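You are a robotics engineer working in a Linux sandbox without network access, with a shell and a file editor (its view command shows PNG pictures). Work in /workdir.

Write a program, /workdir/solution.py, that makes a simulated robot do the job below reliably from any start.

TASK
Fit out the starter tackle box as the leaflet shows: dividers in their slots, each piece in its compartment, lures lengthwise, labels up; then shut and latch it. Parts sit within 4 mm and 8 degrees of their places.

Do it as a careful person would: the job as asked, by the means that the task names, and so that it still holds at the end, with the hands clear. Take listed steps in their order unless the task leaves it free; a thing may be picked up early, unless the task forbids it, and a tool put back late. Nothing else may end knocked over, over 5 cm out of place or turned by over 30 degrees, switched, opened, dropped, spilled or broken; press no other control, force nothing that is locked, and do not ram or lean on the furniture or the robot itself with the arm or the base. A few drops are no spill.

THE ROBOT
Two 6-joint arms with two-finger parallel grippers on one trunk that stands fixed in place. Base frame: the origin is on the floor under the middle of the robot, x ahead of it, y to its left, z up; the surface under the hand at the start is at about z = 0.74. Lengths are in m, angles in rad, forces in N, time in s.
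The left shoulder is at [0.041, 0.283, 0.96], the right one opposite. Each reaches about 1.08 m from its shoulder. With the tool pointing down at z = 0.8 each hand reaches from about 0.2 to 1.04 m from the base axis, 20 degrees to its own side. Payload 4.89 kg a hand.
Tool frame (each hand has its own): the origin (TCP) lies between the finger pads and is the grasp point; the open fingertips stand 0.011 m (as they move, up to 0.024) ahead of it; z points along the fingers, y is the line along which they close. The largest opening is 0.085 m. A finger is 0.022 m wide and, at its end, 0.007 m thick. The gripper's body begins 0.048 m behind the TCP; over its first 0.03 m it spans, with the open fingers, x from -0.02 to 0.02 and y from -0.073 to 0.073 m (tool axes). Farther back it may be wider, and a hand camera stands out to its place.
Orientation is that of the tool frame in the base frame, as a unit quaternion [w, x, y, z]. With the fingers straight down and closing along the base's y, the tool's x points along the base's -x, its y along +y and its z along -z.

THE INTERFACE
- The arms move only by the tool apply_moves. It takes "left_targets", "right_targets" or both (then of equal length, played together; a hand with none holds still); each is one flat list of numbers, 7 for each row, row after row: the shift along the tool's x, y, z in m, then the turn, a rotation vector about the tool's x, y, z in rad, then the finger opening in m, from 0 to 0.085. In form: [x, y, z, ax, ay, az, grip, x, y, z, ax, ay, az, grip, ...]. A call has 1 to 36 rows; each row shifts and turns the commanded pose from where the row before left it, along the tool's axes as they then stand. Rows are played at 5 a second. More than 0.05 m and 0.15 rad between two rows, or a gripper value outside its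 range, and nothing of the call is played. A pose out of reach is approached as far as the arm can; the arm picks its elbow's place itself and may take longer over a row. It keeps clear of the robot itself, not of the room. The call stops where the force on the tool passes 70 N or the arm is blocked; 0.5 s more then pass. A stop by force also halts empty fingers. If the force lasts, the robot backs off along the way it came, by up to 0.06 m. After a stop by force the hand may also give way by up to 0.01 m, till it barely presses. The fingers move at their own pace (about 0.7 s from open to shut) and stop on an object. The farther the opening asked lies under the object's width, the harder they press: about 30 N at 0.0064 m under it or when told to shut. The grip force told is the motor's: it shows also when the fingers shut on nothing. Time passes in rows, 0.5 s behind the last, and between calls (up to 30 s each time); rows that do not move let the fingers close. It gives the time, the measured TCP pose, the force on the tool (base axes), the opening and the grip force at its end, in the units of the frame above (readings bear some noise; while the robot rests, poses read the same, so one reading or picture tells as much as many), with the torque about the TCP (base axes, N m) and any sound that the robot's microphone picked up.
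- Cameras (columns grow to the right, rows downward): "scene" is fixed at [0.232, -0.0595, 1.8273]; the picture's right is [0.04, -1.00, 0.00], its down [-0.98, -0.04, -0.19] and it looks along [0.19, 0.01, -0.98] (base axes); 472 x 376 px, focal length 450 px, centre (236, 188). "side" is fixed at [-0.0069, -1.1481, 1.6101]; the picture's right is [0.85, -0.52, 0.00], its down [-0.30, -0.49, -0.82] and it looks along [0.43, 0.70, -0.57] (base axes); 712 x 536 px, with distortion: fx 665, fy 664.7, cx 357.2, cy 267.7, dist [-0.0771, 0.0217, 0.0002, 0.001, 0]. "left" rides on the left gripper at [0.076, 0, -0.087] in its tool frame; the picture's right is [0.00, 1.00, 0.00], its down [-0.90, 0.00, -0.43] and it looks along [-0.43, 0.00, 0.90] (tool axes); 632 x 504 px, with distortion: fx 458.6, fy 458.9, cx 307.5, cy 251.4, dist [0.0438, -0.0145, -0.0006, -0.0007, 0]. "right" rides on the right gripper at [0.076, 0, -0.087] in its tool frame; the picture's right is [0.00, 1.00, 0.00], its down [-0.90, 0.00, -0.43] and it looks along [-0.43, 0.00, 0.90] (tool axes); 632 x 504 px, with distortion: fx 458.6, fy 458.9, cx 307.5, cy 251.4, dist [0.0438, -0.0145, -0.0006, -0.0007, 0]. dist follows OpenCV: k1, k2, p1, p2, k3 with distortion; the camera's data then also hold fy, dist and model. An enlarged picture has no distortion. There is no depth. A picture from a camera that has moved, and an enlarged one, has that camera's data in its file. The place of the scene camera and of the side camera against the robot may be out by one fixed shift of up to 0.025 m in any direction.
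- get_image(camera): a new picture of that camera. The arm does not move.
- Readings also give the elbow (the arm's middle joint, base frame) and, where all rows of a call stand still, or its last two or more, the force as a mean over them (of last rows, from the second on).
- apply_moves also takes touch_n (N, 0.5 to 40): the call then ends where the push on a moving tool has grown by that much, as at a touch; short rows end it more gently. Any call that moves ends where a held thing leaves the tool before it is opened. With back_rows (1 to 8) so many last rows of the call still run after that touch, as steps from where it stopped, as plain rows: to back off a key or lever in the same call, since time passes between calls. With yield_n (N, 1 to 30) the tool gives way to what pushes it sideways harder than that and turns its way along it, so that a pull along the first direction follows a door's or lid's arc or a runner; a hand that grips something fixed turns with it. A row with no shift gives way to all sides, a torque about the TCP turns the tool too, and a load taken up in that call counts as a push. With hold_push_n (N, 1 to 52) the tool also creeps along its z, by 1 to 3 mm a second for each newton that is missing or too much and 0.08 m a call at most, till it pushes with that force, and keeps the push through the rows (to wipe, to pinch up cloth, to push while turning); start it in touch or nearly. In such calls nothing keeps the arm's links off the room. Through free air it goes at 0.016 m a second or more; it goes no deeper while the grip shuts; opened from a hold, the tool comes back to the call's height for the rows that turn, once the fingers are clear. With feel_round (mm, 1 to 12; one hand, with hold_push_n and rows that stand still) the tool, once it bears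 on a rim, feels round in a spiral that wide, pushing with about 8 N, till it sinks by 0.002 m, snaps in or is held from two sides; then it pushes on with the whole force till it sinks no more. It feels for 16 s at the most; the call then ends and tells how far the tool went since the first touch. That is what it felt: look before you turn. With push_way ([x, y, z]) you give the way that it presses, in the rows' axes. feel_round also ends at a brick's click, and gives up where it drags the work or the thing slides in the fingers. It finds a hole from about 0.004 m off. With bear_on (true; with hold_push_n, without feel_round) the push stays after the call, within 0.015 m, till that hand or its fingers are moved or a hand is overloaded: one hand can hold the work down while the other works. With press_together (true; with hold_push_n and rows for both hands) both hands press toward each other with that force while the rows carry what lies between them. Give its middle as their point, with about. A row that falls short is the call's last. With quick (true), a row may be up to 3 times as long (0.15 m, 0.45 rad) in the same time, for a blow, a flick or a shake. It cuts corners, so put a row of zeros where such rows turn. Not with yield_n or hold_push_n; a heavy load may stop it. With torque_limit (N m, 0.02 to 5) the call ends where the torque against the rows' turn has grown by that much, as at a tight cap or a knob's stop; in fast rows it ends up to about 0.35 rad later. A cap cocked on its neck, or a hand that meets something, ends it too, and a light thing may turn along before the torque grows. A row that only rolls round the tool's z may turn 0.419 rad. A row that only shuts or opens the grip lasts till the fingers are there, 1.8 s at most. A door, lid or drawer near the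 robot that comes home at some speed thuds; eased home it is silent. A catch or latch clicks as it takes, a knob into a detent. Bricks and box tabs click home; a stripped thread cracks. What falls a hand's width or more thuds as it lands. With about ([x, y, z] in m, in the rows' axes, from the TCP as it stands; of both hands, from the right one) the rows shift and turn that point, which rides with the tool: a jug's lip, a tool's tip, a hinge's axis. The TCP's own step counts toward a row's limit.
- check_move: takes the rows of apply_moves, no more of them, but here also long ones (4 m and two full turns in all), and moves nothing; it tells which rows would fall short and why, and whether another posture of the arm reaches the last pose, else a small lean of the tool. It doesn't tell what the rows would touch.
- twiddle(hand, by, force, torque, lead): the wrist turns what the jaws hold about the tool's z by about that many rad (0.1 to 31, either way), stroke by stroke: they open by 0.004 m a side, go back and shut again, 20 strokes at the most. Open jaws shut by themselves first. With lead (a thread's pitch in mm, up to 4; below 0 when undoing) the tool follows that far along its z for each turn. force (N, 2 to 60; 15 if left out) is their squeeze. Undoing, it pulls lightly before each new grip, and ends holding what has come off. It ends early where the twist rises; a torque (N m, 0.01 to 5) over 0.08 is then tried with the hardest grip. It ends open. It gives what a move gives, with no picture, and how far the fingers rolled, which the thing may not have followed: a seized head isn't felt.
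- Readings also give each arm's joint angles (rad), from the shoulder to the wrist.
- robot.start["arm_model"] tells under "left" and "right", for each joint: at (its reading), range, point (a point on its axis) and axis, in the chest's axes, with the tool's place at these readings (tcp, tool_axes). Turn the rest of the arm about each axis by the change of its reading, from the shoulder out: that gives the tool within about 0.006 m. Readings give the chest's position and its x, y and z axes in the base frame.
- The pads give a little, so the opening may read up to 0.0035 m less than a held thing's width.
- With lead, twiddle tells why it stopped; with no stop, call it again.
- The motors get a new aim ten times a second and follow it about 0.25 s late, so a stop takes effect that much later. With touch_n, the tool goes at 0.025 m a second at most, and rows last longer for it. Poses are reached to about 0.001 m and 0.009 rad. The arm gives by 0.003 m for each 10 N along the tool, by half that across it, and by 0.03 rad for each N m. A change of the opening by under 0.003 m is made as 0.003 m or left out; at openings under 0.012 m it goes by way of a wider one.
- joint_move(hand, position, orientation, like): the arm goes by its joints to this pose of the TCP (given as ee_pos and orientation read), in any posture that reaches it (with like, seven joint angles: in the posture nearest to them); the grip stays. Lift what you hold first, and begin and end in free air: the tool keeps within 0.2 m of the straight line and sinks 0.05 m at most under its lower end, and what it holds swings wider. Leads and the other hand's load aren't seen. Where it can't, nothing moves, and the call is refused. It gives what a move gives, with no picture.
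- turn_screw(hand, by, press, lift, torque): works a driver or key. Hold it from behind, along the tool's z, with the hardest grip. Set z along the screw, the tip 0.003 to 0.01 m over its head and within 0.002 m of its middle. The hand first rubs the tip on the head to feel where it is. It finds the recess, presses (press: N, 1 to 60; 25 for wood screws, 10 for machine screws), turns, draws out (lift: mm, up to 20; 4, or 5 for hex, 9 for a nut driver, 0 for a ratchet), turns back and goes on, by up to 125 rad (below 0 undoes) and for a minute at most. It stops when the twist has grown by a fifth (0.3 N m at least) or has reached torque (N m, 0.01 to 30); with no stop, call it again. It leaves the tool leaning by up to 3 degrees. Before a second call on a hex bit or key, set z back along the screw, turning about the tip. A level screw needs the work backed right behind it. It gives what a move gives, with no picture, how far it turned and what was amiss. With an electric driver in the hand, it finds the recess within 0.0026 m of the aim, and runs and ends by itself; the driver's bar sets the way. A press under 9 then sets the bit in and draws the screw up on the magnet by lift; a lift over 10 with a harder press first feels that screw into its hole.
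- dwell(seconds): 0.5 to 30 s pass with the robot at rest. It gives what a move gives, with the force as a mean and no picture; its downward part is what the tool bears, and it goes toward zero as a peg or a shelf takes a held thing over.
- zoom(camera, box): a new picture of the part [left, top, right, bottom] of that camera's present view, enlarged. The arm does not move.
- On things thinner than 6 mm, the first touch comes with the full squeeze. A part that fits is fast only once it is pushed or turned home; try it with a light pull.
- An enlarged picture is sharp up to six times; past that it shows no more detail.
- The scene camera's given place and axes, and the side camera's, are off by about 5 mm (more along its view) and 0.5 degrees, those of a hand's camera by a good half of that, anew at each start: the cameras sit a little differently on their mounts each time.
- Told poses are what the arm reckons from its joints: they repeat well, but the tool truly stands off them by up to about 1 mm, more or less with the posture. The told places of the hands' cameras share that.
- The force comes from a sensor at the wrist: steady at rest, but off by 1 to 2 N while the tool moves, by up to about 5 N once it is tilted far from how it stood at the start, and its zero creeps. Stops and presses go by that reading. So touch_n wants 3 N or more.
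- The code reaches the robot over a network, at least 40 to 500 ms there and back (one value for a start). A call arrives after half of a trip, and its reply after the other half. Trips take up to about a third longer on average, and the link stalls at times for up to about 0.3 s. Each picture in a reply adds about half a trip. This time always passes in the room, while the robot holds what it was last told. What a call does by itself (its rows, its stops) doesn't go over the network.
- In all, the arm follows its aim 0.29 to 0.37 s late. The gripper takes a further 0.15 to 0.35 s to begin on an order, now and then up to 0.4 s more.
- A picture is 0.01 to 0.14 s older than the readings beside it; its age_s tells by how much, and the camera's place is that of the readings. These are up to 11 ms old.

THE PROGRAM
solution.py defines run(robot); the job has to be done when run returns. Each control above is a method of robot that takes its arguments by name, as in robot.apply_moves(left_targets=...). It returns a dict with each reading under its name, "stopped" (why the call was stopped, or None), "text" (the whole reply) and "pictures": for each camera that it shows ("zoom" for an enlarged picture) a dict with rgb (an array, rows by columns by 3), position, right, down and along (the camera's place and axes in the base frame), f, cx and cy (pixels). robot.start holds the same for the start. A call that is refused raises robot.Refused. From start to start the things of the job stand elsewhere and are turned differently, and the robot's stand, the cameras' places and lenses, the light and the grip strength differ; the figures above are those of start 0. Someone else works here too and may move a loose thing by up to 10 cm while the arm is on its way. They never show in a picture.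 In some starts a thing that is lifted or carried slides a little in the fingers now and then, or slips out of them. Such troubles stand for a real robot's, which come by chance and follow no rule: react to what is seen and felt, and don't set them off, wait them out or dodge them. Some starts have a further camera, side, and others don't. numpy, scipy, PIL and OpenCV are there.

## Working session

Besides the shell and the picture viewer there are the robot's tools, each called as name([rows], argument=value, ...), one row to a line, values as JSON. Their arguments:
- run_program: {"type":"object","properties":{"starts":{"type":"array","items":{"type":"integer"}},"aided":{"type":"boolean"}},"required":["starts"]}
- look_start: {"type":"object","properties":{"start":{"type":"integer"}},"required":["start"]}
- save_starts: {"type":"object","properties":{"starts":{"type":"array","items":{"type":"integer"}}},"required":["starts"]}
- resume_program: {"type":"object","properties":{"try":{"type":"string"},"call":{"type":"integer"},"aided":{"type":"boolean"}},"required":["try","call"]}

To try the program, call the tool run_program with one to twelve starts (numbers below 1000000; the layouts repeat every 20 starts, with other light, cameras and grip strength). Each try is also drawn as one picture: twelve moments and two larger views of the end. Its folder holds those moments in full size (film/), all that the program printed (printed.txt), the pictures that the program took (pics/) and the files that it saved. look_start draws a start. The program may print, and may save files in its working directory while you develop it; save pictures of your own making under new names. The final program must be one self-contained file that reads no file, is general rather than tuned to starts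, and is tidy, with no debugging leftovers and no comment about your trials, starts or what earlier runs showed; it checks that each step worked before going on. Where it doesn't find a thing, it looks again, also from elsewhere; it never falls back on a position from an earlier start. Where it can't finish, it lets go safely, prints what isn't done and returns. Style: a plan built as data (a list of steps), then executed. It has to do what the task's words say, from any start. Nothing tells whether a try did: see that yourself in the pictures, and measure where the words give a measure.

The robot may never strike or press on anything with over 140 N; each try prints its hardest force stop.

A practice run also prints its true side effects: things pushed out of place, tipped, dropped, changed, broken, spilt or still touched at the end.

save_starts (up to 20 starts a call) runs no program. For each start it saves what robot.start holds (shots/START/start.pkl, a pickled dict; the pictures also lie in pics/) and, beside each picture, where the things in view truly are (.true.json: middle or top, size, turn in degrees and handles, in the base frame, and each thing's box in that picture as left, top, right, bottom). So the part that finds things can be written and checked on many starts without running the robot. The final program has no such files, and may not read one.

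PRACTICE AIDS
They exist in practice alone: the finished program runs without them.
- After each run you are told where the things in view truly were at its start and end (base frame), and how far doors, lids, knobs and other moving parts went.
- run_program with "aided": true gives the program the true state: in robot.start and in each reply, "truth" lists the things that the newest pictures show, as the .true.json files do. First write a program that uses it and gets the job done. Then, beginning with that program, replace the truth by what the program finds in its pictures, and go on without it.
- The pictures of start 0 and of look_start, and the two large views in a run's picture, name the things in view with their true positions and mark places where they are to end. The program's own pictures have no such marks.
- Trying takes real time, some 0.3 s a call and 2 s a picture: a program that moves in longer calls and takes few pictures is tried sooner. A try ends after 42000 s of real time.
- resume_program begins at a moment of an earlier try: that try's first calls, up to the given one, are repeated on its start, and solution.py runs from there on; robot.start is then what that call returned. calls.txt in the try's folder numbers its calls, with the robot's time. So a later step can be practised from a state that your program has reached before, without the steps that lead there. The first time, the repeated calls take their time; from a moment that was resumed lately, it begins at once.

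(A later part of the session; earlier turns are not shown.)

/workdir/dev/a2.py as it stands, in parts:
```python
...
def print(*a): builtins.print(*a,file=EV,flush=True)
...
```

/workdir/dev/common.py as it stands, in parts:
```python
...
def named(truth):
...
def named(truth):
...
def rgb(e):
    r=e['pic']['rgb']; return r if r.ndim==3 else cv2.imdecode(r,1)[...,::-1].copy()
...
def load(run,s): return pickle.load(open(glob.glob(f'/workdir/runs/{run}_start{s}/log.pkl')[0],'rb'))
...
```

View /tmp/m.png

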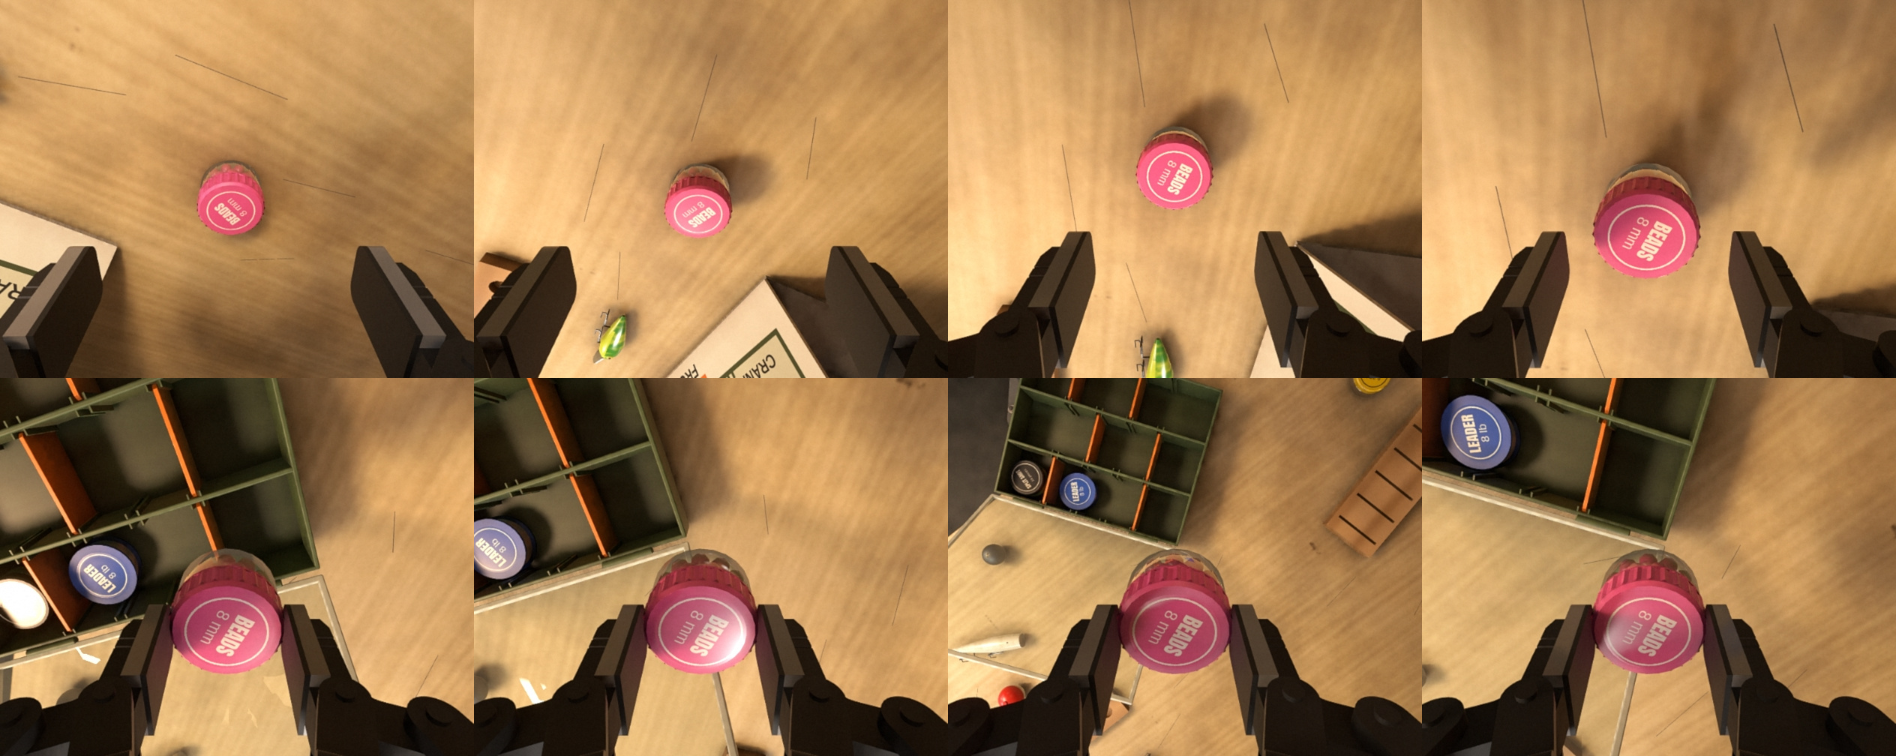

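```bash
cd /workdir && cat > /tmp/q.py <<'E'
exec(open('/workdir/dev/common.py').read())
L=load('047',274)
for i in range(90,100):
    e=L[i]; T=named(e['truth']); b=T.get('box'); j=T.get('bead jar')
    print(i,'%.0f'%e['time'],e['name'],e['by'],e['hand'],'box',b and (np.array(b['centre'])*1e3,round(b['yaw']),b.get('tilt')),'jar',j and (np.array(j['centre'])*1e3,j['yaw'],j['tilt']), e['gap'])
ims=[cv2.resize(rgb(L[i]),(474,378)) for i in (92,93,94,95,96,97,98,99)]
cv2.imwrite('/tmp/m.png',np.vstack([np.hstack(ims[:4]),np.hstack(ims[4:])])[...,::-1])
E
OMP_NUM_THREADS=1 python /tmp/q.py; awk '$2>1085 && $2<1160' runs/047_start274/calls.txt | cut -c1-200; head -3 runs/047_start274/calls.txt; cat dev/r314.py dev/mkres.py
```

```text
90 1001 examine_all_round examine_all_round left box (array([552., -33., 760.]), -12, 0) jar (array([459., -18., 765.]), -100.0, 90) 0.0853
91 1005 examine_all_round examine_all_round left box (array([552., -33., 760.]), -12, 0) jar (array([459., -18., 765.]), -100.0, 90) 0.0853
92 1014 examine_all_round examine_all_round left box (array([552., -33., 760.]), -12, 0) jar (array([459., -18., 765.]), -100.0, 90) 0.0853
93 1018 examine_all_round examine_all_round left box (array([552., -33., 760.]), -12, 0) jar (array([459., -18., 765.]), -100.0, 90) 0.0853
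94 1064 look_at_box examine_all_round right box (array([552., -33., 760.]), -12, 0) jar (array([459., -18., 765.]), -100.0, 90) 0.0848
95 1071 examine_all_round examine_all_round right box (array([552., -33., 760.]), -12, 0) jar (array([459., -18., 765.]), -100.0, 90) 0.0848
96 1080 examine_all_round examine_all_round right box (array([552., -33., 760.]), -12, 0) jar (array([459., -18., 765.]), -100.0, 90) 0.0848
97 1084 examine_all_round examine_all_round right box (array([552., -33., 760.]), -12, 0) jar (array([459., -18., 765.]), -100.0, 90) 0.0848
98 1088 examine_all_round examine_all_round right box (array([552., -33., 760.]), -12, 0) jar (array([459., -18., 765.]), -100.0, 90) 0.0848
99 1156 hand_over stow left box (array([388.,  -5., 760.]), -143, 0) jar (array([807.,  13., 761.]), 90.0, 90) 0.0044
414 1087.8 s apply_moves
415 1088.1 s get_image
416 1110.0 s apply_moves
417 1111.7 s apply_moves
418 1112.8 s apply_moves
419 1114.4 s apply_moves
420 1120.4 s apply_moves
421 1122.2 s apply_moves
422 1123.9 s apply_moves
423 1136.1 s apply_moves
424 1139.8 s apply_moves
425 1140.9 s apply_moves
426 1142.6 s apply_moves
427 1144.5 s apply_moves
428 1146.8 s apply_moves
429 1149.1 s apply_moves
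430 1150.2 s apply_moves
431 1155.8 s apply_moves
432 1156.1 s get_image
1 3.1 s apply_moves
2 3.4 s get_image
3 3.9 s get_image
class Job(Job):
    def rig(self):
        for n in [*DIVIDERS,'leader spool']: self.seen[n]=self.place(n); self.last_seen[n]=self.place(n)
        self.lose('split shot tin',self.place('split shot tin'),fallen=True)
    def misplace(self,name,where):
        own=PLACES[name]; PLACES[name]=PLACES[where]
        try: self.stow(name)
        finally: PLACES[name]=own
PLAN[:]=PLAN[:3]+[[Step('rig')],[Step('stow',('split shot tin',)),Step('stow',('sinker',)),Step('misplace',('bead jar','hook tin')),Step('stow',('bead jar',))]]+PLAN[4:]
"""mkres.py RUN START STEP-TEXT [extra.py]: writes solution.py that goes on from the step's beginning; prints the call number"""
exec(open('/workdir/dev/common.py').read())
run,s,text=sys.argv[1:4]; d=glob.glob(f'/workdir/runs/{run}_start{s}')[0]; nth=0
if '#' in text: text,nth=text.split('#'); nth=int(nth)
lines=[l for l in open(d+'/events.txt') if ' > ' in l]; k=[i for i,l in enumerate(lines) if l.strip().endswith('> '+text)][nth]; t0=float(lines[k].split()[0])
calls=[(int(l.split()[0]),float(l.split()[1])) for l in open(d+'/calls.txt') if l[0].isdigit()]
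call=[c for c,t in calls if t<=t0+.5][-1]; L=load(run,s); room=pickle.load(open(d+'/room.pkl','rb'))
before=[e for e in L if e['time']<=t0+.5]; e=next((x for x in L if x['time']>t0+.5),L[-1]); T0=named(L[0]['truth'])
seen={**e['seen']}
rack=e.get('rack') or (*np.mean([T0[n]['centre'][:2] for n in DIVIDERS],0),np.radians(T0['divider 1']['yaw']))
f=lambda a:np.round(a,6).tolist()
st=dict(fix={h:f([x for x in L if x['hand']==h][-1]['fix']) for h in HANDS},wood={h:f([x for x in L if x['hand']==h][-1]['wood']) for h in HANDS},table=[f(x) for x in room['table']],leaflet=f(room['leaflet']),box=f(e['box']),rack=f(rack),lid=float(e['lid']),seen={n:[f(x) for x in v] for n,v in seen.items()},first=text,nth=nth)
open('/workdir/solution.py','w').write(tools.src()+open('/workdir/dev/a2.py').read()+f'\nST={st!r}\n'+'''
_init=Job.__init__
def _resumed(self,robot):
    _init(self,robot); self.fix={h:np.array(v) for h,v in ST['fix'].items()}; self.wood={h:np.array(v) for h,v in ST['wood'].items()}
    self.table=(Frame(*ST['table'][0],0),np.array(ST['table'][1])); self.leaflet=Frame(*ST['leaflet']); self.box=Frame(*ST['box']); self.rack=Frame(*ST['rack']); self.lid=ST['lid']
    self.seen={n:frame_of(np.array(o),np.array(a)) for n,(o,a) in ST['seen'].items()}
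Job.__init__=_resumed
_k=[k for k,st in enumerate(PLAN) if ST['first'] in map(describe,st)][min(ST['nth'],1)]
PLAN[:]=[PLAN[_k][list(map(describe,PLAN[_k])).index(ST['first']):]]+PLAN[_k+1:]
'''+''.join(open(x).read() for x in sys.argv[4:]))
print(d.split('/')[-1],'call',call)
```

View /tmp/m.png

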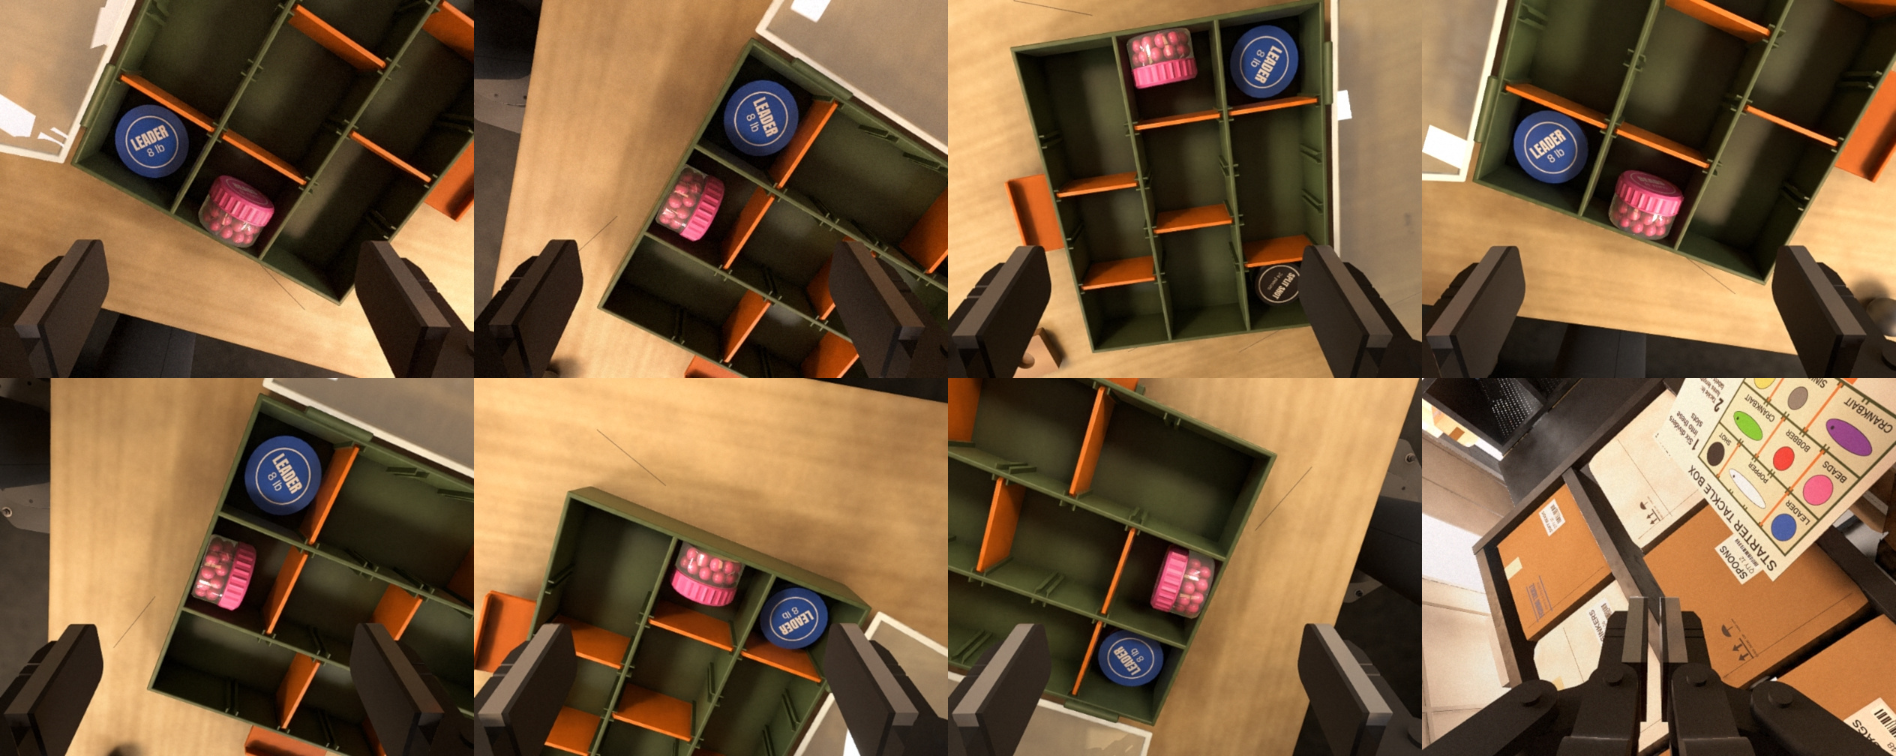

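```bash
cd /workdir && cat src/28_fallen.py; sed -n 1,237p src/26_close.py
```

```text
# ---------------------------------------------------------------- finding a piece that has fallen

RADIAL = np.c_[circle(1, 28), np.zeros(28)]
# How much a piece's colours count beside its edges, and the least rating by which it is
# found; plain colours are the most easily mistaken.
COLOUR_WEIGHT = 0.4
LEAST_FALLEN = {"pink": 0.33, "blue": 0.52, "green": 0.52, "purple": 0.52, "red": 0.52,
                "yellow": 0.6, "dark": 0.6, "white": 0.72}


def edges_of(picture, part, frame):
    """Points on the edges that a piece shows to a picture, and the directions across them."""
    if not part.rims:
        return silhouette(picture, frame.world(surface(part)))
    radial = np.tile(RADIAL, (len(part.rims), 1))
    radii, heights = np.repeat([rim[:2] for rim in part.rims], len(RADIAL), axis=0).T
    points = radial * radii[:, None] + heights[:, None] * UP
    sight = frame.local(picture.position) - points
    shown = ((sight * radial).sum(1) > 0) | (heights == part.height * (sight[0, 2] > 0))
    across = np.cross(np.cross(UP, radial), sight)[shown] @ frame.axes.T
    return frame.world(points[shown]), across / np.linalg.norm(across, axis=1, keepdims=True)


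def skin_of(picture, part, frame):
    """The patches of a piece that a picture sees: colours, points, and each point's share."""
    if not part.rims:
        centre, (outline, _) = centre_of(part, frame), silhouette(picture, frame.world(surface(part)), 20)
        return [(part.colours, np.concatenate([centre + (outline - centre) * k for k in (0.4, 0.75)]),
                 np.full(40, 1 / 40))]
    patches = [(part.rims[0][2], 0.018 * RADIAL, -UP, 0.01),
               (part.rims[-1][2], 0.018 * RADIAL + part.height * UP, UP, 0.01)]
    patches += [(colour, radius * RADIAL + (low + high) / 2 * UP, RADIAL, high - low)
                for (radius, low, colour), (_, high, _) in zip(part.rims, part.rims[1:])]
    sight = frame.local(picture.position) - part.height / 2 * UP
    areas = np.array([np.maximum(normal @ sight, np.zeros(len(RADIAL))) * size for *_, normal, size in patches])
    return [((colour,), frame.world(points[area > 0]), area[area > 0] / areas.sum())
            for (colour, points, *_), area in zip(patches, areas) if area.any()]


def rate_skin(picture, part, frame, changes):
    """For each change of the pose, from 0 to 1: do the piece's colours show?"""
    rating = 0
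    for colours, points, shares in skin_of(picture, part, frame):
        tones, free = picture.tones(displaced(points, centre_of(part, frame), changes))
        rating = rating + (likeness(tones, *colours) * free) @ shares
    return rating


def rate_edges(picture, part, frame, changes, reach):
    """For each change of the pose: do the piece's edges show, and its colours between them?"""
    centre, (points, across) = centre_of(part, frame), edges_of(picture, part, frame)
    along = np.cross(across, points - picture.position)
    along /= np.linalg.norm(along, axis=1, keepdims=True)
    logs, free = picture.sample(displaced(points + reach * np.array([across, -across, along, -along]), centre, changes))
    steps = np.linalg.norm(logs[:, ::2] - logs[:, 1::2], axis=-1)
    rating = seen_mean((steps[:, 0] - steps[:, 1]) / (steps.sum(1) + 0.3), free.all(1), 0.75)
    return rating + COLOUR_WEIGHT * rate_skin(picture, part, frame, changes)


class Ballot:
    """Lets a picture vote for the centres at which a piece may lie."""

    def __init__(self, picture, part, centres):
        self.picture, self.part = picture, part
        self.pixels = (picture.project(centres) / 2).astype(np.float32)
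        slopes = cv2.Sobel(picture.logs, -1, 1, 0) + 1j * cv2.Sobel(picture.logs, -1, 0, 1)
        edges = (slopes ** 2).sum(-1) / ((abs(slopes) ** 2).sum(-1) + 0.5)
        layers = {"straight": edges.real, "slanting": edges.imag}
        for colours in [rim[2:] for rim in part.rims] or [part.colours]:
            layers[colours] = 0.7 * COLOUR_WEIGHT * likeness(tones_of(*picture.tint_of(picture.logs)), *colours)
        self.layers = {key: cv2.pyrDown(cv2.GaussianBlur(np.float32(layer * picture.free), (0, 0), 1.5))
                       for key, layer in layers.items()}

    def votes(self, frame):
        """How well each centre suits the piece if it is turned as in `frame`."""
        project, votes = self.picture.project, 0
        edges, across = edges_of(self.picture, self.part, frame)
        ways = (project(edges + 1e-4 * across) - project(edges)) @ [1, 1j]
        ways = (ways / abs(ways)) ** 2 / len(ways)
        for key, points, weights in [("straight", edges, ways.real), ("slanting", edges, ways.imag),
                                     *skin_of(self.picture, self.part, frame)]:
            cells = np.round((project(points) - project(centre_of(self.part, frame))) / 2).astype(int)
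            reach = abs(cells).max()
            kernel = np.zeros((2 * reach + 1,) * 2)
            np.add.at(kernel, tuple((cells + reach).T[::-1]), weights)
            votes = votes + cv2.filter2D(self.layers[key], -1, kernel, borderType=cv2.BORDER_CONSTANT)
        return cv2.remap(votes, self.pixels, None, cv2.INTER_LINEAR)


def attitude(yaw, tilt):
    """Axes whose x is raised by `tilt` and whose y stays level."""
    return spin(yaw) @ turn([0, -tilt, 0])


def attitudes(part):
    """A coarse choice of the ways in which a piece may be turned."""
    if part.kind == "lure":
        return [attitude(yaw, tilt) for yaw in np.arange(24) * np.pi / 12 for tilt in (-0.8, -0.4, 0, 0.4, 0.8)]
    return [attitude(yaw, tilt) for tilt in ALL_ROUND[:7 if part.rims else 1]
            for yaw in np.linspace(0, 2 * np.pi, max(1, round(16 * np.sin(tilt))), endpoint=False)]


def underside(part, axes):
    """How far under its centre a part reaches when it is turned so."""
    return -((surface(part) - part.height / 2 * UP) @ axes[2]).min()


def likely_poses(pictures, part, place, solids):
    """The poses round a place for which the pictures vote most, outside the solid things."""
    floor = Frame(*place.xy, 0)
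    centres = np.stack([floor.world(grid(0.08, 0.08, 0.002, z)).reshape(-1, 3) for z in np.arange(0.008, 0.06, 0.003)])
    clear = gap_to_blocks(centres[..., None, :], solids) > part.height / 2 - 0.004
    ballots, poses = [Ballot(picture, part, centres) for picture in pictures], []
    for axes in attitudes(part):
        votes = sum(ballot.votes(frame_about(part, floor.world(0.025 * UP), axes)) for ballot in ballots)
        votes *= clear & (centres[..., 2] > TABLE + underside(part, axes) - 0.004)
        for _ in range(4 if part.kind == "ball" else 1):
            centre = centres.reshape(-1, 3)[votes.argmax()]
            poses.append((votes.max(), frame_about(part, centre, axes)))
            votes[np.linalg.norm(centres - centre, axis=-1) < 0.01] = 0
    return [frame for _, frame in sorted(poses, key=lambda entry: -entry[0])[:6]]


def label_rating(pictures, part, frame):
    """How well a tin's label shows; middling if it is turned away from all the pictures."""
    facing = [picture for picture in pictures if frame.local(picture.position)[2] > 0.04]
    return fit_part(facing, part, frame, LOOSE / 3, rate_label)[1] if facing else 0.35


def hooks_rating(picture, part, frame, side):
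    """How well the shank of the tail hook shows, as a thin line, on one side of a lure."""
    along = np.linspace(-0.032, -0.019, 14) - (part.length - 0.073) / 5
    lines = np.broadcast_arrays(along, side * np.arange(0.0085, 0.0166, 0.0004)[:, None], part.height / 2)
    logs, free = picture.sample(frame.world(np.stack(lines, -1)))
    logs = logs.mean(1)
    return free.all() * np.sqrt(max(((logs[3:-3] - logs[:-6]) * (logs[3:-3] - logs[6:])).sum(1).max(), 0))


def squared_up(part, frame, ground):
    """The same pose without the turns that make no difference, and lying flat or on edge
    if it nearly does. `ground` tells the level of what is under a place."""
    x, _, z = frame.axes.T
    centre = centre_of(part, frame)
    yaw, tilt = (np.arctan2(-z[1], -z[0]), np.arccos(z[2])) if part.rims else (frame.yaw, np.arcsin(x[2]))
    square = attitude(yaw, np.round(tilt / (np.pi / 2)) * np.pi / 2)
    lowest = TABLE + ground(Frame(*centre[:2], 0)) + underside(part, square)
    if abs(wrap(4 * tilt)) < 1 and centre[2] < lowest + 0.004:
        return frame_about(part, np.r_[centre[:2], lowest], square)
    return frame_about(part, centre, attitude(yaw, tilt))


def is_plausible(pictures, part, frame, solids):
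    """A piece shows some of its colours, and is not inside something else."""
    colours = np.mean([rate_skin(picture, part, frame, np.zeros((1, 6))) for picture in pictures])
    return colours > 0.2 and gap_to_blocks(centre_of(part, frame)[None], solids) > part.height / 2 - 0.005


def fit_fallen(pictures, part, place, solids, ground):
    """A piece near a place, however it lies: the piece with its hooks on the side on which
    they show, and its pose or else None."""
    def fit(start):
        return fit_part(pictures, body, start, [0.005] * 3 + [0.3 * (part.kind != "ball")] * 3, rate_edges)

    body = shaded(part)._replace(axis=0.0)
    fits = [found for found in map(fit, likely_poses(pictures, body, place, solids))
            if is_plausible(pictures, body, found[0], solids)]
    frame, rating = max(fits, key=lambda found: found[1], default=(None, 0))
    if rating < LEAST_FALLEN[part.colours[0]]:
        return part, None
    if part.rims:
        fits = (frame, rating), fit(changed(body, frame, np.r_[0, 0, 0, np.pi * frame.axes[:, 0]]))
        frame, _ = max(fits, key=lambda found: found[1] + 0.5 * label_rating(pictures, body, found[0]))
    frame = squared_up(body, frame, ground)
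    if part.kind == "lure":
        side = max((-1, 1), key=lambda side: sum(hooks_rating(picture, body, frame, side) for picture in pictures))
        part = part._replace(axis=-side * abs(part.axis))
    return part, frame_of(frame.world([0, -part.axis, 0]), frame.axes)


# ---------------------------------------------------------------- fitting a part closely

# The least rating, and the least share of its colour, by which a part is recognised.
LEAST_FIT = {"tin": (0.3, 0.2), "lure": (0.45, 0.4), "ball": (0.58, 0.3), "divider": (0.4, 0.45)}
# A search in all six ways that a pose can be off.
LOOSE = np.array([0.006] * 3 + [0.2] * 3)


def circle(radius, count=24):
    return radius * unit(np.arange(count) * 2 * np.pi / count)


def surface(part):
    """Points on a part's outside (a lure's without its hooks and lip), in its own frame."""
    half = np.array([part.length, part.width, part.height]) / 2
    if part.kind == "divider":
        points = np.array(list(product((-1, 1), repeat=3))) * half
    elif part.kind == "tin":
        points = np.array([[x, y, z] for x, y in circle(half[0]) for z in (-half[2], half[2])])
    elif part.kind == "ball":
        points = half[[0, 0, 0]] * [[x, y, np.sin(up)]
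                                    for up in np.linspace(-1.5, 1.5, 21) for x, y in circle(np.cos(up))]
    else:
        places, radii = np.array(LURE_BODIES[part.length]) / 1000
        points = np.array([[x, y + part.axis, z * half[2] / radii.max()]
                           for x, radius in zip(places, radii) for y, z in circle(radius, 16)])
    return points + [0, 0, half[2]]


def silhouette(picture, points, count=56):
    """Evenly spread points of a convex body's outline, and the outward directions there."""
    pixels = picture.project(points).astype(np.float32)
    corners = cv2.convexHull(pixels, returnPoints=False).ravel()
    corners = np.r_[corners, corners[0]]
    run = np.r_[0, np.cumsum(np.linalg.norm(np.diff(pixels[corners], axis=0), axis=1))]
    spots = (np.arange(count) + 0.5) * run[-1] / count
    outline = np.stack([np.interp(spots, run, points[corners, axis]) for axis in range(3)], -1)
    sides = np.diff(points[corners], axis=0)[np.clip(np.searchsorted(run, spots) - 1, 0, len(run) - 2)]
    outward = np.cross(sides, outline - picture.position)
    return outline, outward / (np.linalg.norm(outward, axis=1, keepdims=True) + 1e-12)


def displaced(points, centre, changes):
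    """The points under each of several shifts and turns about the centre."""
    spun = np.einsum("nij,...j->n...i", turn(changes[:, 3:]), points - centre)
    return centre + spun + changes[:, :3].reshape(-1, *[1] * (points.ndim - 1), 3)


def changed(part, frame, change):
    return frame_about(part, centre_of(part, frame) + change[:3], turn(change[3:]) @ frame.axes)


def seen_mean(values, free, least=0.6):
    """The mean over what is in view, lowered if that is less than the share `least`."""
    return (values * free).sum(-1) / np.maximum(free.sum(-1), least * free.shape[-1])


def colour_step(picture, part, inner, outer):
    """How clearly the part's colour ends between pairs of points (1 is clear), and
    whether both are in view."""
    tint, light, free = picture.tints(np.stack([inner, outer]))
    off = np.min([np.linalg.norm(tint - TINTS[colour], axis=-1) for colour in part.colours], axis=0)
    step = (off[1] - off[0]) / (off[1] + off[0] + 0.15) + part.relief * (light[0] - light[1])
    return step / (0.4 + part.relief / 2), free.all(0)


def rate_outline(picture, part, frame, changes, reach):
    """For each change of the pose, from -1 to 1: does the part's colour end at its outline?"""
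    outline, outward = silhouette(picture, frame.world(surface(part)))
    inner, outer = (displaced(outline + out * outward, centre_of(part, frame), changes)
                    for out in (-min(reach, 0.4 * part.width), reach))
    step, free = colour_step(picture, part, inner, outer)
    return seen_mean(np.clip(step, -1, 1), free)


def rate_label(picture, part, frame, changes, _):
    """For each change of the pose, from -1 to 1: does the label's ring show?"""
    probes = frame.world([np.c_[circle(part.ring + more, 40), np.full(40, part.height)]
                          for more in (0, -0.0011, 0.0011)])
    _, light, free = picture.tints(displaced(probes, centre_of(part, frame), changes))
    light = -light if "yellow" in part.colours else light
    return seen_mean(np.clip((light[:, 0] - light[:, 1:].max(1)) / 0.25, -0.3, 1), free.all(1))


def rate_border(picture, part, frame, changes, reach):
    """For each change of the pose, from -1 to 1: does the lid's white border show?"""
    corners = np.array([[-1, 1], [-1, -1], [1, -1], [1, 1]]) * (BOX_HALF - 0.002)
    corners = frame.world(np.c_[corners, np.full(4, 0.75 * part.height)])
    sides = np.repeat(np.diff(corners, axis=0), 16, axis=0)
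    border = np.repeat(corners[:3], 16, axis=0) + sides * np.tile(np.linspace(0.03, 0.97, 16), 3)[:, None]
    across = np.cross(sides, border - picture.position)
    across *= (0.003 + reach) / np.linalg.norm(across, axis=1, keepdims=True)
    probes = border + np.array([0, -1, 1])[:, None, None] * across
    tint, light, free = picture.tints(displaced(probes, centre_of(part, frame), changes))
    white = light - np.linalg.norm(tint, axis=-1)
    rating = np.clip((white[:, 0] - np.maximum(white[:, 1:].max(1), -0.9)) / 0.25, -0.3, 1)
    return seen_mean(rating, free.all(1), 0.25)


def fit_part(pictures, part, frame, spread, rate=rate_outline):
    """The pose near `frame` that fits the pictures best, and its rating. `spread` bounds
    the search: shifts along and turns about the base's axes."""
    chance, spread = np.random.default_rng(0), np.array(spread, float)
    for count in (2500, 600, 400, 300, 200, 200):
        changes = chance.uniform(-1, 1, (count, 6)) * spread
        changes[0] = 0
        reach = np.clip(0.4 * spread[0], 0.0008, 0.003)
        ratings = np.mean([rate(picture, part, frame, changes, reach) for picture in pictures], axis=0)
        best = changes[np.argsort(-ratings)[:1 if count > 200 else 4]].mean(0)
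        frame = changed(part, frame, best)
        spread /= 2.2
    return frame, ratings.max()


def polish(pictures, part, frame, spread):
    """Brings a part's outline onto the nearest edges of its colour, by least squares."""
    spread = np.array(spread, float)
    for reach in (0.003, 0.002, 0.0012, 0.0012):
        offsets, slopes, wanted = np.linspace(-reach, reach, 31), [], []
        for picture in pictures:
            outline, outward = silhouette(picture, frame.world(surface(part)), 100)
            probes = outline + offsets[:, None, None] * outward
            step, free = colour_step(picture, part, probes - 0.0006 * outward, probes + 0.0006 * outward)
            peak = np.maximum(step - 0.6 * step.max(0), 0) + 1e-9
            weight = np.clip(2 * step.max(0) - 0.5, 0, 1) * free.all(0) / 4e-4
            slopes.append(np.c_[outward, np.cross(outline - centre_of(part, frame), outward)] * weight[:, None])
            wanted.append(offsets @ peak / peak.sum(0) * weight)
        slopes, wanted = np.concatenate(slopes) * spread, np.concatenate(wanted)
        fit = least_squares(lambda share: np.r_[slopes @ share - wanted, share], np.zeros(6), loss="cauchy")
        frame = changed(part, frame, fit.x * spread)
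    return frame


def rating_of(pictures, part, frame):
    return np.mean([rate_outline(picture, part, frame, np.zeros((1, 6)), 0.001) for picture in pictures])


def colour_share(picture, part, frame):
    """How much of what shows of the part has its colour."""
    centre = centre_of(part, frame)
    outline, _ = silhouette(picture, frame.world(surface(part)))
    tones, free = picture.tones(np.concatenate([centre + (outline - centre) * k for k in (0.5, 0.7)]))
    return seen_mean(likeness(tones, *part.colours), free)


def fit_upright(pictures, part, frame, reach):
    """Fits a part that stands or lies the right way up: its pose and the rating."""
    spread = [reach, reach, 0, 0, 0, {"lure": 25 * reach, "divider": 12 * reach}.get(part.kind, 0)]
    starts = [frame, frame.shifted(0, 2 * part.axis, np.pi)] if part.kind == "lure" else [frame]
    rate = {"tin": rate_label, "ball": rate_edges}.get(part.kind, rate_outline)
    return max((fit_part(pictures, part, start, spread, rate) for start in starts), key=lambda fit: fit[1])


def shaded(part):
    """How a piece looks on the box's dark floor, where orange dividers tint what is white."""
    return part._replace(colours=("cream",) if part.colours == ("white",) else part.colours, relief=0.8)


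def recognise(pictures, part, frame, reach):
    """The pose of a part that is the right way up within reach of `frame`, else None."""
    frame, rating = fit_upright(pictures, part, frame, reach)
    share = np.mean([colour_share(picture, part, frame) for picture in pictures])
    least_rating, least_share = LEAST_FIT[part.kind]
    return frame if rating > least_rating and share > least_share else None


def carve(pictures, part, place):
    """The biggest lump of space round a place that has the part's colour from all sides."""
    points = np.stack([place.world(grid(0.09, 0.09, 0.002, z - place.level)) for z in np.arange(0, 0.08, 0.002)])
    views = [picture.tones(points) for picture in pictures]
    against = sum((1 - likeness(tones, *part.colours)) * free for tones, free in views)
    lumps, _ = ndimage.label((against < 0.5) & (sum(free * 1 for _, free in views) > 1))
    return points[lumps == 1 + np.bincount(lumps.ravel(), minlength=2)[1:].argmax()]


def fit_divider(pictures, lump, level):
    """A divider's pose however it lies, from the lump that shows it; else None. Most
    likely it lies flat on what is under it, which is `level` over the table."""
    centre, axes = lump.mean(0), np.linalg.eigh(np.cov(lump.T))[1][:, [2, 0, 1]]
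    axes *= np.linalg.det(axes)
    flat = spin(np.arctan2(axes[1, 0], axes[0, 0])) @ turn([np.pi / 2, 0, 0])
    starts = [(centre, axes @ turn([roll, 0, 0]), LOOSE, 0.0) for roll in ALL_ROUND[:6]]
    starts.append((np.r_[centre[:2], TABLE + level + DIVIDER.width / 2], flat, LOOSE * [1, 1, 0, 0, 0, 1], 0.08))
    best = (0.0, None)
    for centre, axes, spread, favour in starts:
        frame, _ = fit_part(pictures, GLARING, frame_about(DIVIDER, centre, axes), 2 * spread)
        frame = polish(pictures, GLARING, polish(pictures, GLARING, frame, spread), spread)
        rating, centre = rating_of(pictures, GLARING, frame) + favour, centre_of(DIVIDER, frame)
        if rating > max(best[0], 0.5 + favour) and centre[2] > TABLE + level - 0.003:
            axes = frame.axes * ([1, 1, 1] if frame.axes[2, 2] > 0 else [-1, 1, -1])
            best = rating, frame_about(DIVIDER, centre, axes if axes[2, 1] > 0 else axes * [-1, -1, 1])
    return best[1]


def slot_error(picture, place):
    """How far from where it belongs a divider's top edge shows, at the worse of its ends."""
    side = np.copysign(DIVIDER.width / 2, -place.local(picture.position)[1])
    edge = place.world([[along, side, DIVIDER.height] for along in np.linspace(-0.023, 0.023, 16)])
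    outward = np.cross(place.axes[:, 0], edge - picture.position)
    outward /= np.linalg.norm(outward, axis=1, keepdims=True) * np.sign(side)
    offsets = np.arange(-0.008, 0.008, 0.0002)
    logs, free = picture.sample(edge + offsets[:, None, None] * outward)
    orange = np.exp(logs - picture.table) @ [1, -1, 0]
    fading = -ndimage.gaussian_filter1d(orange, 2, axis=0, order=1)
    halves = seen_mean(fading.reshape(-1, 2, 8), free.reshape(-1, 2, 8), 0.5)
    return abs(offsets[halves.argmax(0)]).max() if halves.max(0).min() > 0.015 else np.inf


def lid_frame(box, angle):
    centre = box.world(lid_point(angle, 0, HINGE[0]))
    return frame_about(LID, centre, box.axes @ turn([-angle, 0, 0]))


def lid_rating(picture, box, angle):
    """How well the lid shows at about that angle."""
    spread = [0.004, 0.004, 0.004, 0.04, 0.04, 0.04]
    return fit_part([picture], LID, lid_frame(box, angle), spread, rate_border)[1]


def fit_shut_box(picture, box, reach):
    """The shut box's pose from its lid, else None."""
    lid, rating = fit_part([picture], LID, lid_frame(box, 0.0), [reach, reach, 0, 0, 0, 4 * reach], rate_border)
    return Frame(*lid.xy, lid.yaw) if rating > 0.6 else None


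def shows(picture, points, *colours):
    """The share of the points that have one of the colours."""
    tones, free = picture.tones(points)
    return seen_mean(likeness(tones, *colours), free)


def is_latched(picture, box):
    hook, flap = (box.world(grid(0.02, 0.001, 0.001, z).reshape(-1, 3) + [0, v, 0])
                  for v, z in ((-0.091, 0.047), (-0.119, 0.018)))
    return shows(picture, hook, "orange", "overexposed orange") > 0.5 > shows(picture, flap, "orange")
```

```bash
cd /workdir && cat src/20_picture.py; ls dev
```

```text
# ---------------------------------------------------------------- pictures

class Picture:
    """A hand camera's picture. `fix` corrects the camera's told place: a shift and a
    turn in its own axes. The hand itself and what it holds are masked out; `hides`
    may be set to a function that tells which other points are out of sight."""

    def __init__(self, data, tool, opening, fix, load, table):
        self.tool, self.hides = tool, None
        self.told = np.array(data["position"]), np.c_[data["right"], data["down"], data["along"]]
        self.lens = np.array(data.get("dist", np.zeros(5)), float)
        self.focal = np.array([data["f"], data.get("fy", data["f"])])
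        self.middle = np.array([data["cx"], data["cy"]])
        self.logs = np.log(cv2.GaussianBlur(data["rgb"].astype(np.float32), (0, 0), 0.7) + 6)
        self.correct(np.zeros(6))
        self.free = np.ones(self.logs.shape[:2], np.float32)
        self.hide(np.r_[finger_outline(opening), load])
        self.correct(fix)
        self.balance(table)

    def balance(self, usual):
        self.table = table_colour(self.logs[::4, ::4][self.free[::4, ::4] > 0], usual)

    def correct(self, fix):
        self.position = self.told[0] + self.told[1] @ fix[:3]
        self.axes = self.told[1] @ turn(fix[3:])

    def hide(self, balls):
        for ball in placed(balls, self.tool[None])[0]:
            depth = (ball[:3] - self.position) @ self.axes[:, 2]
            if depth > 0.03:
                u, v = self.project(ball[:3])
                radius = 1.15 * self.focal[0] * ball[3] / depth
                cv2.circle(self.free, (int(u), int(v)), int(radius) + 2, 0, -1)

    def cover(self, block, margin):
        """Masks out what a block hides."""
        lattice = np.array(list(product(np.linspace(-1, 1, 9), repeat=3)))
        points = block.centre + (lattice * (block.half + margin)) @ block.axes.T
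        points = points[(points - self.position) @ self.axes[:, 2] > 0.02]
        if len(points):
            hull = cv2.convexHull(np.round(self.project(points)).astype(np.int32))
            cv2.fillConvexPoly(self.free, hull, 0)

    def project(self, points):
        seen = (np.asarray(points) - self.position) @ self.axes
        x, y = np.moveaxis(seen[..., :2] / np.maximum(seen[..., 2:], 1e-3), -1, 0)
        k1, k2, p1, p2, k3 = self.lens
        r = np.minimum(x * x + y * y, 1.5)
        gain = 1 + r * (k1 + r * (k2 + r * k3))
        bent = np.stack([x * gain + 2 * p1 * x * y + p2 * (r + 2 * x * x),
                         y * gain + 2 * p2 * x * y + p1 * (r + 2 * y * y)], -1)
        return self.middle + self.focal * bent

    def rays(self, pixels):
        matrix = np.array([[self.focal[0], 0, self.middle[0]], [0, self.focal[1], self.middle[1]],
                           [0, 0, 1]])
        flat = cv2.undistortPoints(np.array(pixels, float).reshape(-1, 1, 2), matrix, self.lens)
        return np.c_[flat[:, 0], np.ones(len(flat))] @ self.axes.T

    def slide(self, points, z):
        """Where the lines of sight through the points cross the level z."""
        sight = np.asarray(points) - self.position
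        return self.position + sight * ((z - self.position[2]) / sight[..., 2])[..., None]

    def sample(self, points):
        """Log colours at the points, and whether each one is in view."""
        pixels = self.project(points).astype(np.float32)
        shape = pixels.shape[:-1]
        pixels = np.resize(pixels, (-(-pixels.size // 1024), 512, 2))
        colours = cv2.remap(self.logs, pixels, None, cv2.INTER_LINEAR, borderMode=cv2.BORDER_REPLICATE)
        free = cv2.remap(self.free, pixels, None, cv2.INTER_LINEAR)
        count = int(np.prod(shape))
        free = free.ravel()[:count].reshape(shape) > 0.99
        return (colours.reshape(-1, 3)[:count].reshape(*shape, 3),
                free & ~self.hides(self, points) if self.hides else free)

    def tint_of(self, logs):
        logs = logs - self.table
        return -np.diff(logs, axis=-1) - NEUTRAL, logs.mean(-1)

    def tints(self, points):
        """Tint and lightness at the points, and whether each one is in view."""
        logs, free = self.sample(points)
        return *self.tint_of(logs), free

    def tones(self, points):
        """Hue, saturation and lightness at the points, and whether each one is in view."""
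        tint, light, free = self.tints(points)
        return tones_of(tint, light), free


def tones_of(tint, light):
    a, b = np.moveaxis(tint, -1, 0)
    return np.degrees(np.arctan2(b, a)), np.hypot(a, b), light


def table_colour(logs, usual=None):
    """The log colour of the wood among the pixels; `usual` is how it looked before."""
    tint, light = -np.diff(logs, axis=1), logs.mean(1)
    warm, yellow = tint.T
    if usual is None:
        wood = (warm + yellow > 0.4) & (warm > 0.1) & (warm < 0.5) & (yellow < 0.8)
    else:
        wood = np.linalg.norm(tint + np.diff(usual), axis=1) < 0.09
    wood &= light > np.percentile(light, 95) - 0.7
    if wood.mean() < 0.08:
        return np.median(logs, 0) if usual is None else usual
    return np.median(logs[wood], 0)


def likeness(tones, *colours):
    """From 0 to 1, how well the tones fit one of the named colours."""
    best = 0.0
    for ranges in (COLOURS[colour] for colour in colours):
        middle = np.mean(ranges[0])
        values = ((tones[0] - middle + 180) % 360 - 180 + middle, *tones[1:])
        fit = 1.0
        for value, (low, high), soft in zip(values, ranges, (8, 0.08, 0.2)):
            fit = fit * np.clip(0.5 + np.minimum(value - low, high - value) / soft, 0, 1)
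        best = np.maximum(best, fit)
    return best.astype(np.float32)


def finger_outline(opening):
    """Balls that hide the fingers from the hand's own camera."""
    half, tip = opening / 2, finger_tip(opening)
    balls = [(x, s * (half + 0.004), tip - z, 0.0065) for s in (-1, 1)
             for x in (-0.008, 0, 0.008) for z in np.arange(0.003, 0.04, 0.005)]
    balls += [(0.004, s * (half + y), tip - z, 0.011) for s in (-1, 1)
              for y, z in ((0.007, 0.028), (0.010, 0.040), (0.022, 0.044), (0.028, 0.054))]
    return np.array(balls)


def grid(half_u, half_v, step, z):
    """Points of a level raster; the first index runs along u, the second along v."""
    u, v = (np.arange(-round(half / step), round(half / step) + 1) * step
            for half in (half_u, half_v))
    return np.stack(np.broadcast_arrays(u[:, None], v[None], z), -1)


def peak_offset(values, index):
    """Where between the samples a peak lies."""
    a, b, c = values[index - 1:index + 2]
    return 0.5 * (a - c) / min(a - 2 * b + c, -1e-9)


a1.py
a2.py
c1.py
c2.py
common.py
d1.py
d2.py
drops.py
e1.py
ed.py
endpics.py
ev.py
evs.py
fin.py
fix61.pkl
head.py
j1.py
j2.py
j3.py
judge.py
l1.py
l2.py
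l3.py
l4.py
lint.py
m1.py
mk_close.py
mkbox.py
mkres.py
mont.py
p1.py
p2.py
p3.py
p4.py
r314.py
rooms.pkl
t1.py
t307.py
t_aim.py
t_ball.py
t_ballpic.py
t_box.py
t_box1.py
t_box2.py
t_box3.py
t_box4.py
t_box5.py
t_box6.py
t_box7.py
t_box8.py
t_cal.py
t_cal2.py
t_close.py
t_col.py
t_cr.py
t_dim.py
t_div.py
t_div1.py
t_div2.py
t_div3.py
t_fallen.py
t_follow.py
t_fork.py
t_inbox.py
t_inhand.py
t_inhand2.py
t_jolt.py
t_kin.py
t_lat.py
t_lid.py
t_meet.py
t_plan.py
t_put.py
t_rack.py
t_rad.py
t_rad2.py
t_rad3.py
t_route.py
t_route2.py
t_route3.py
t_slot.py
t_slot2.py
t_smoke.py
t_stock.py
t_survey.py
t_tones.py
t_wood.py
tones.pkl
v1.py
x.py
xlib.py
```

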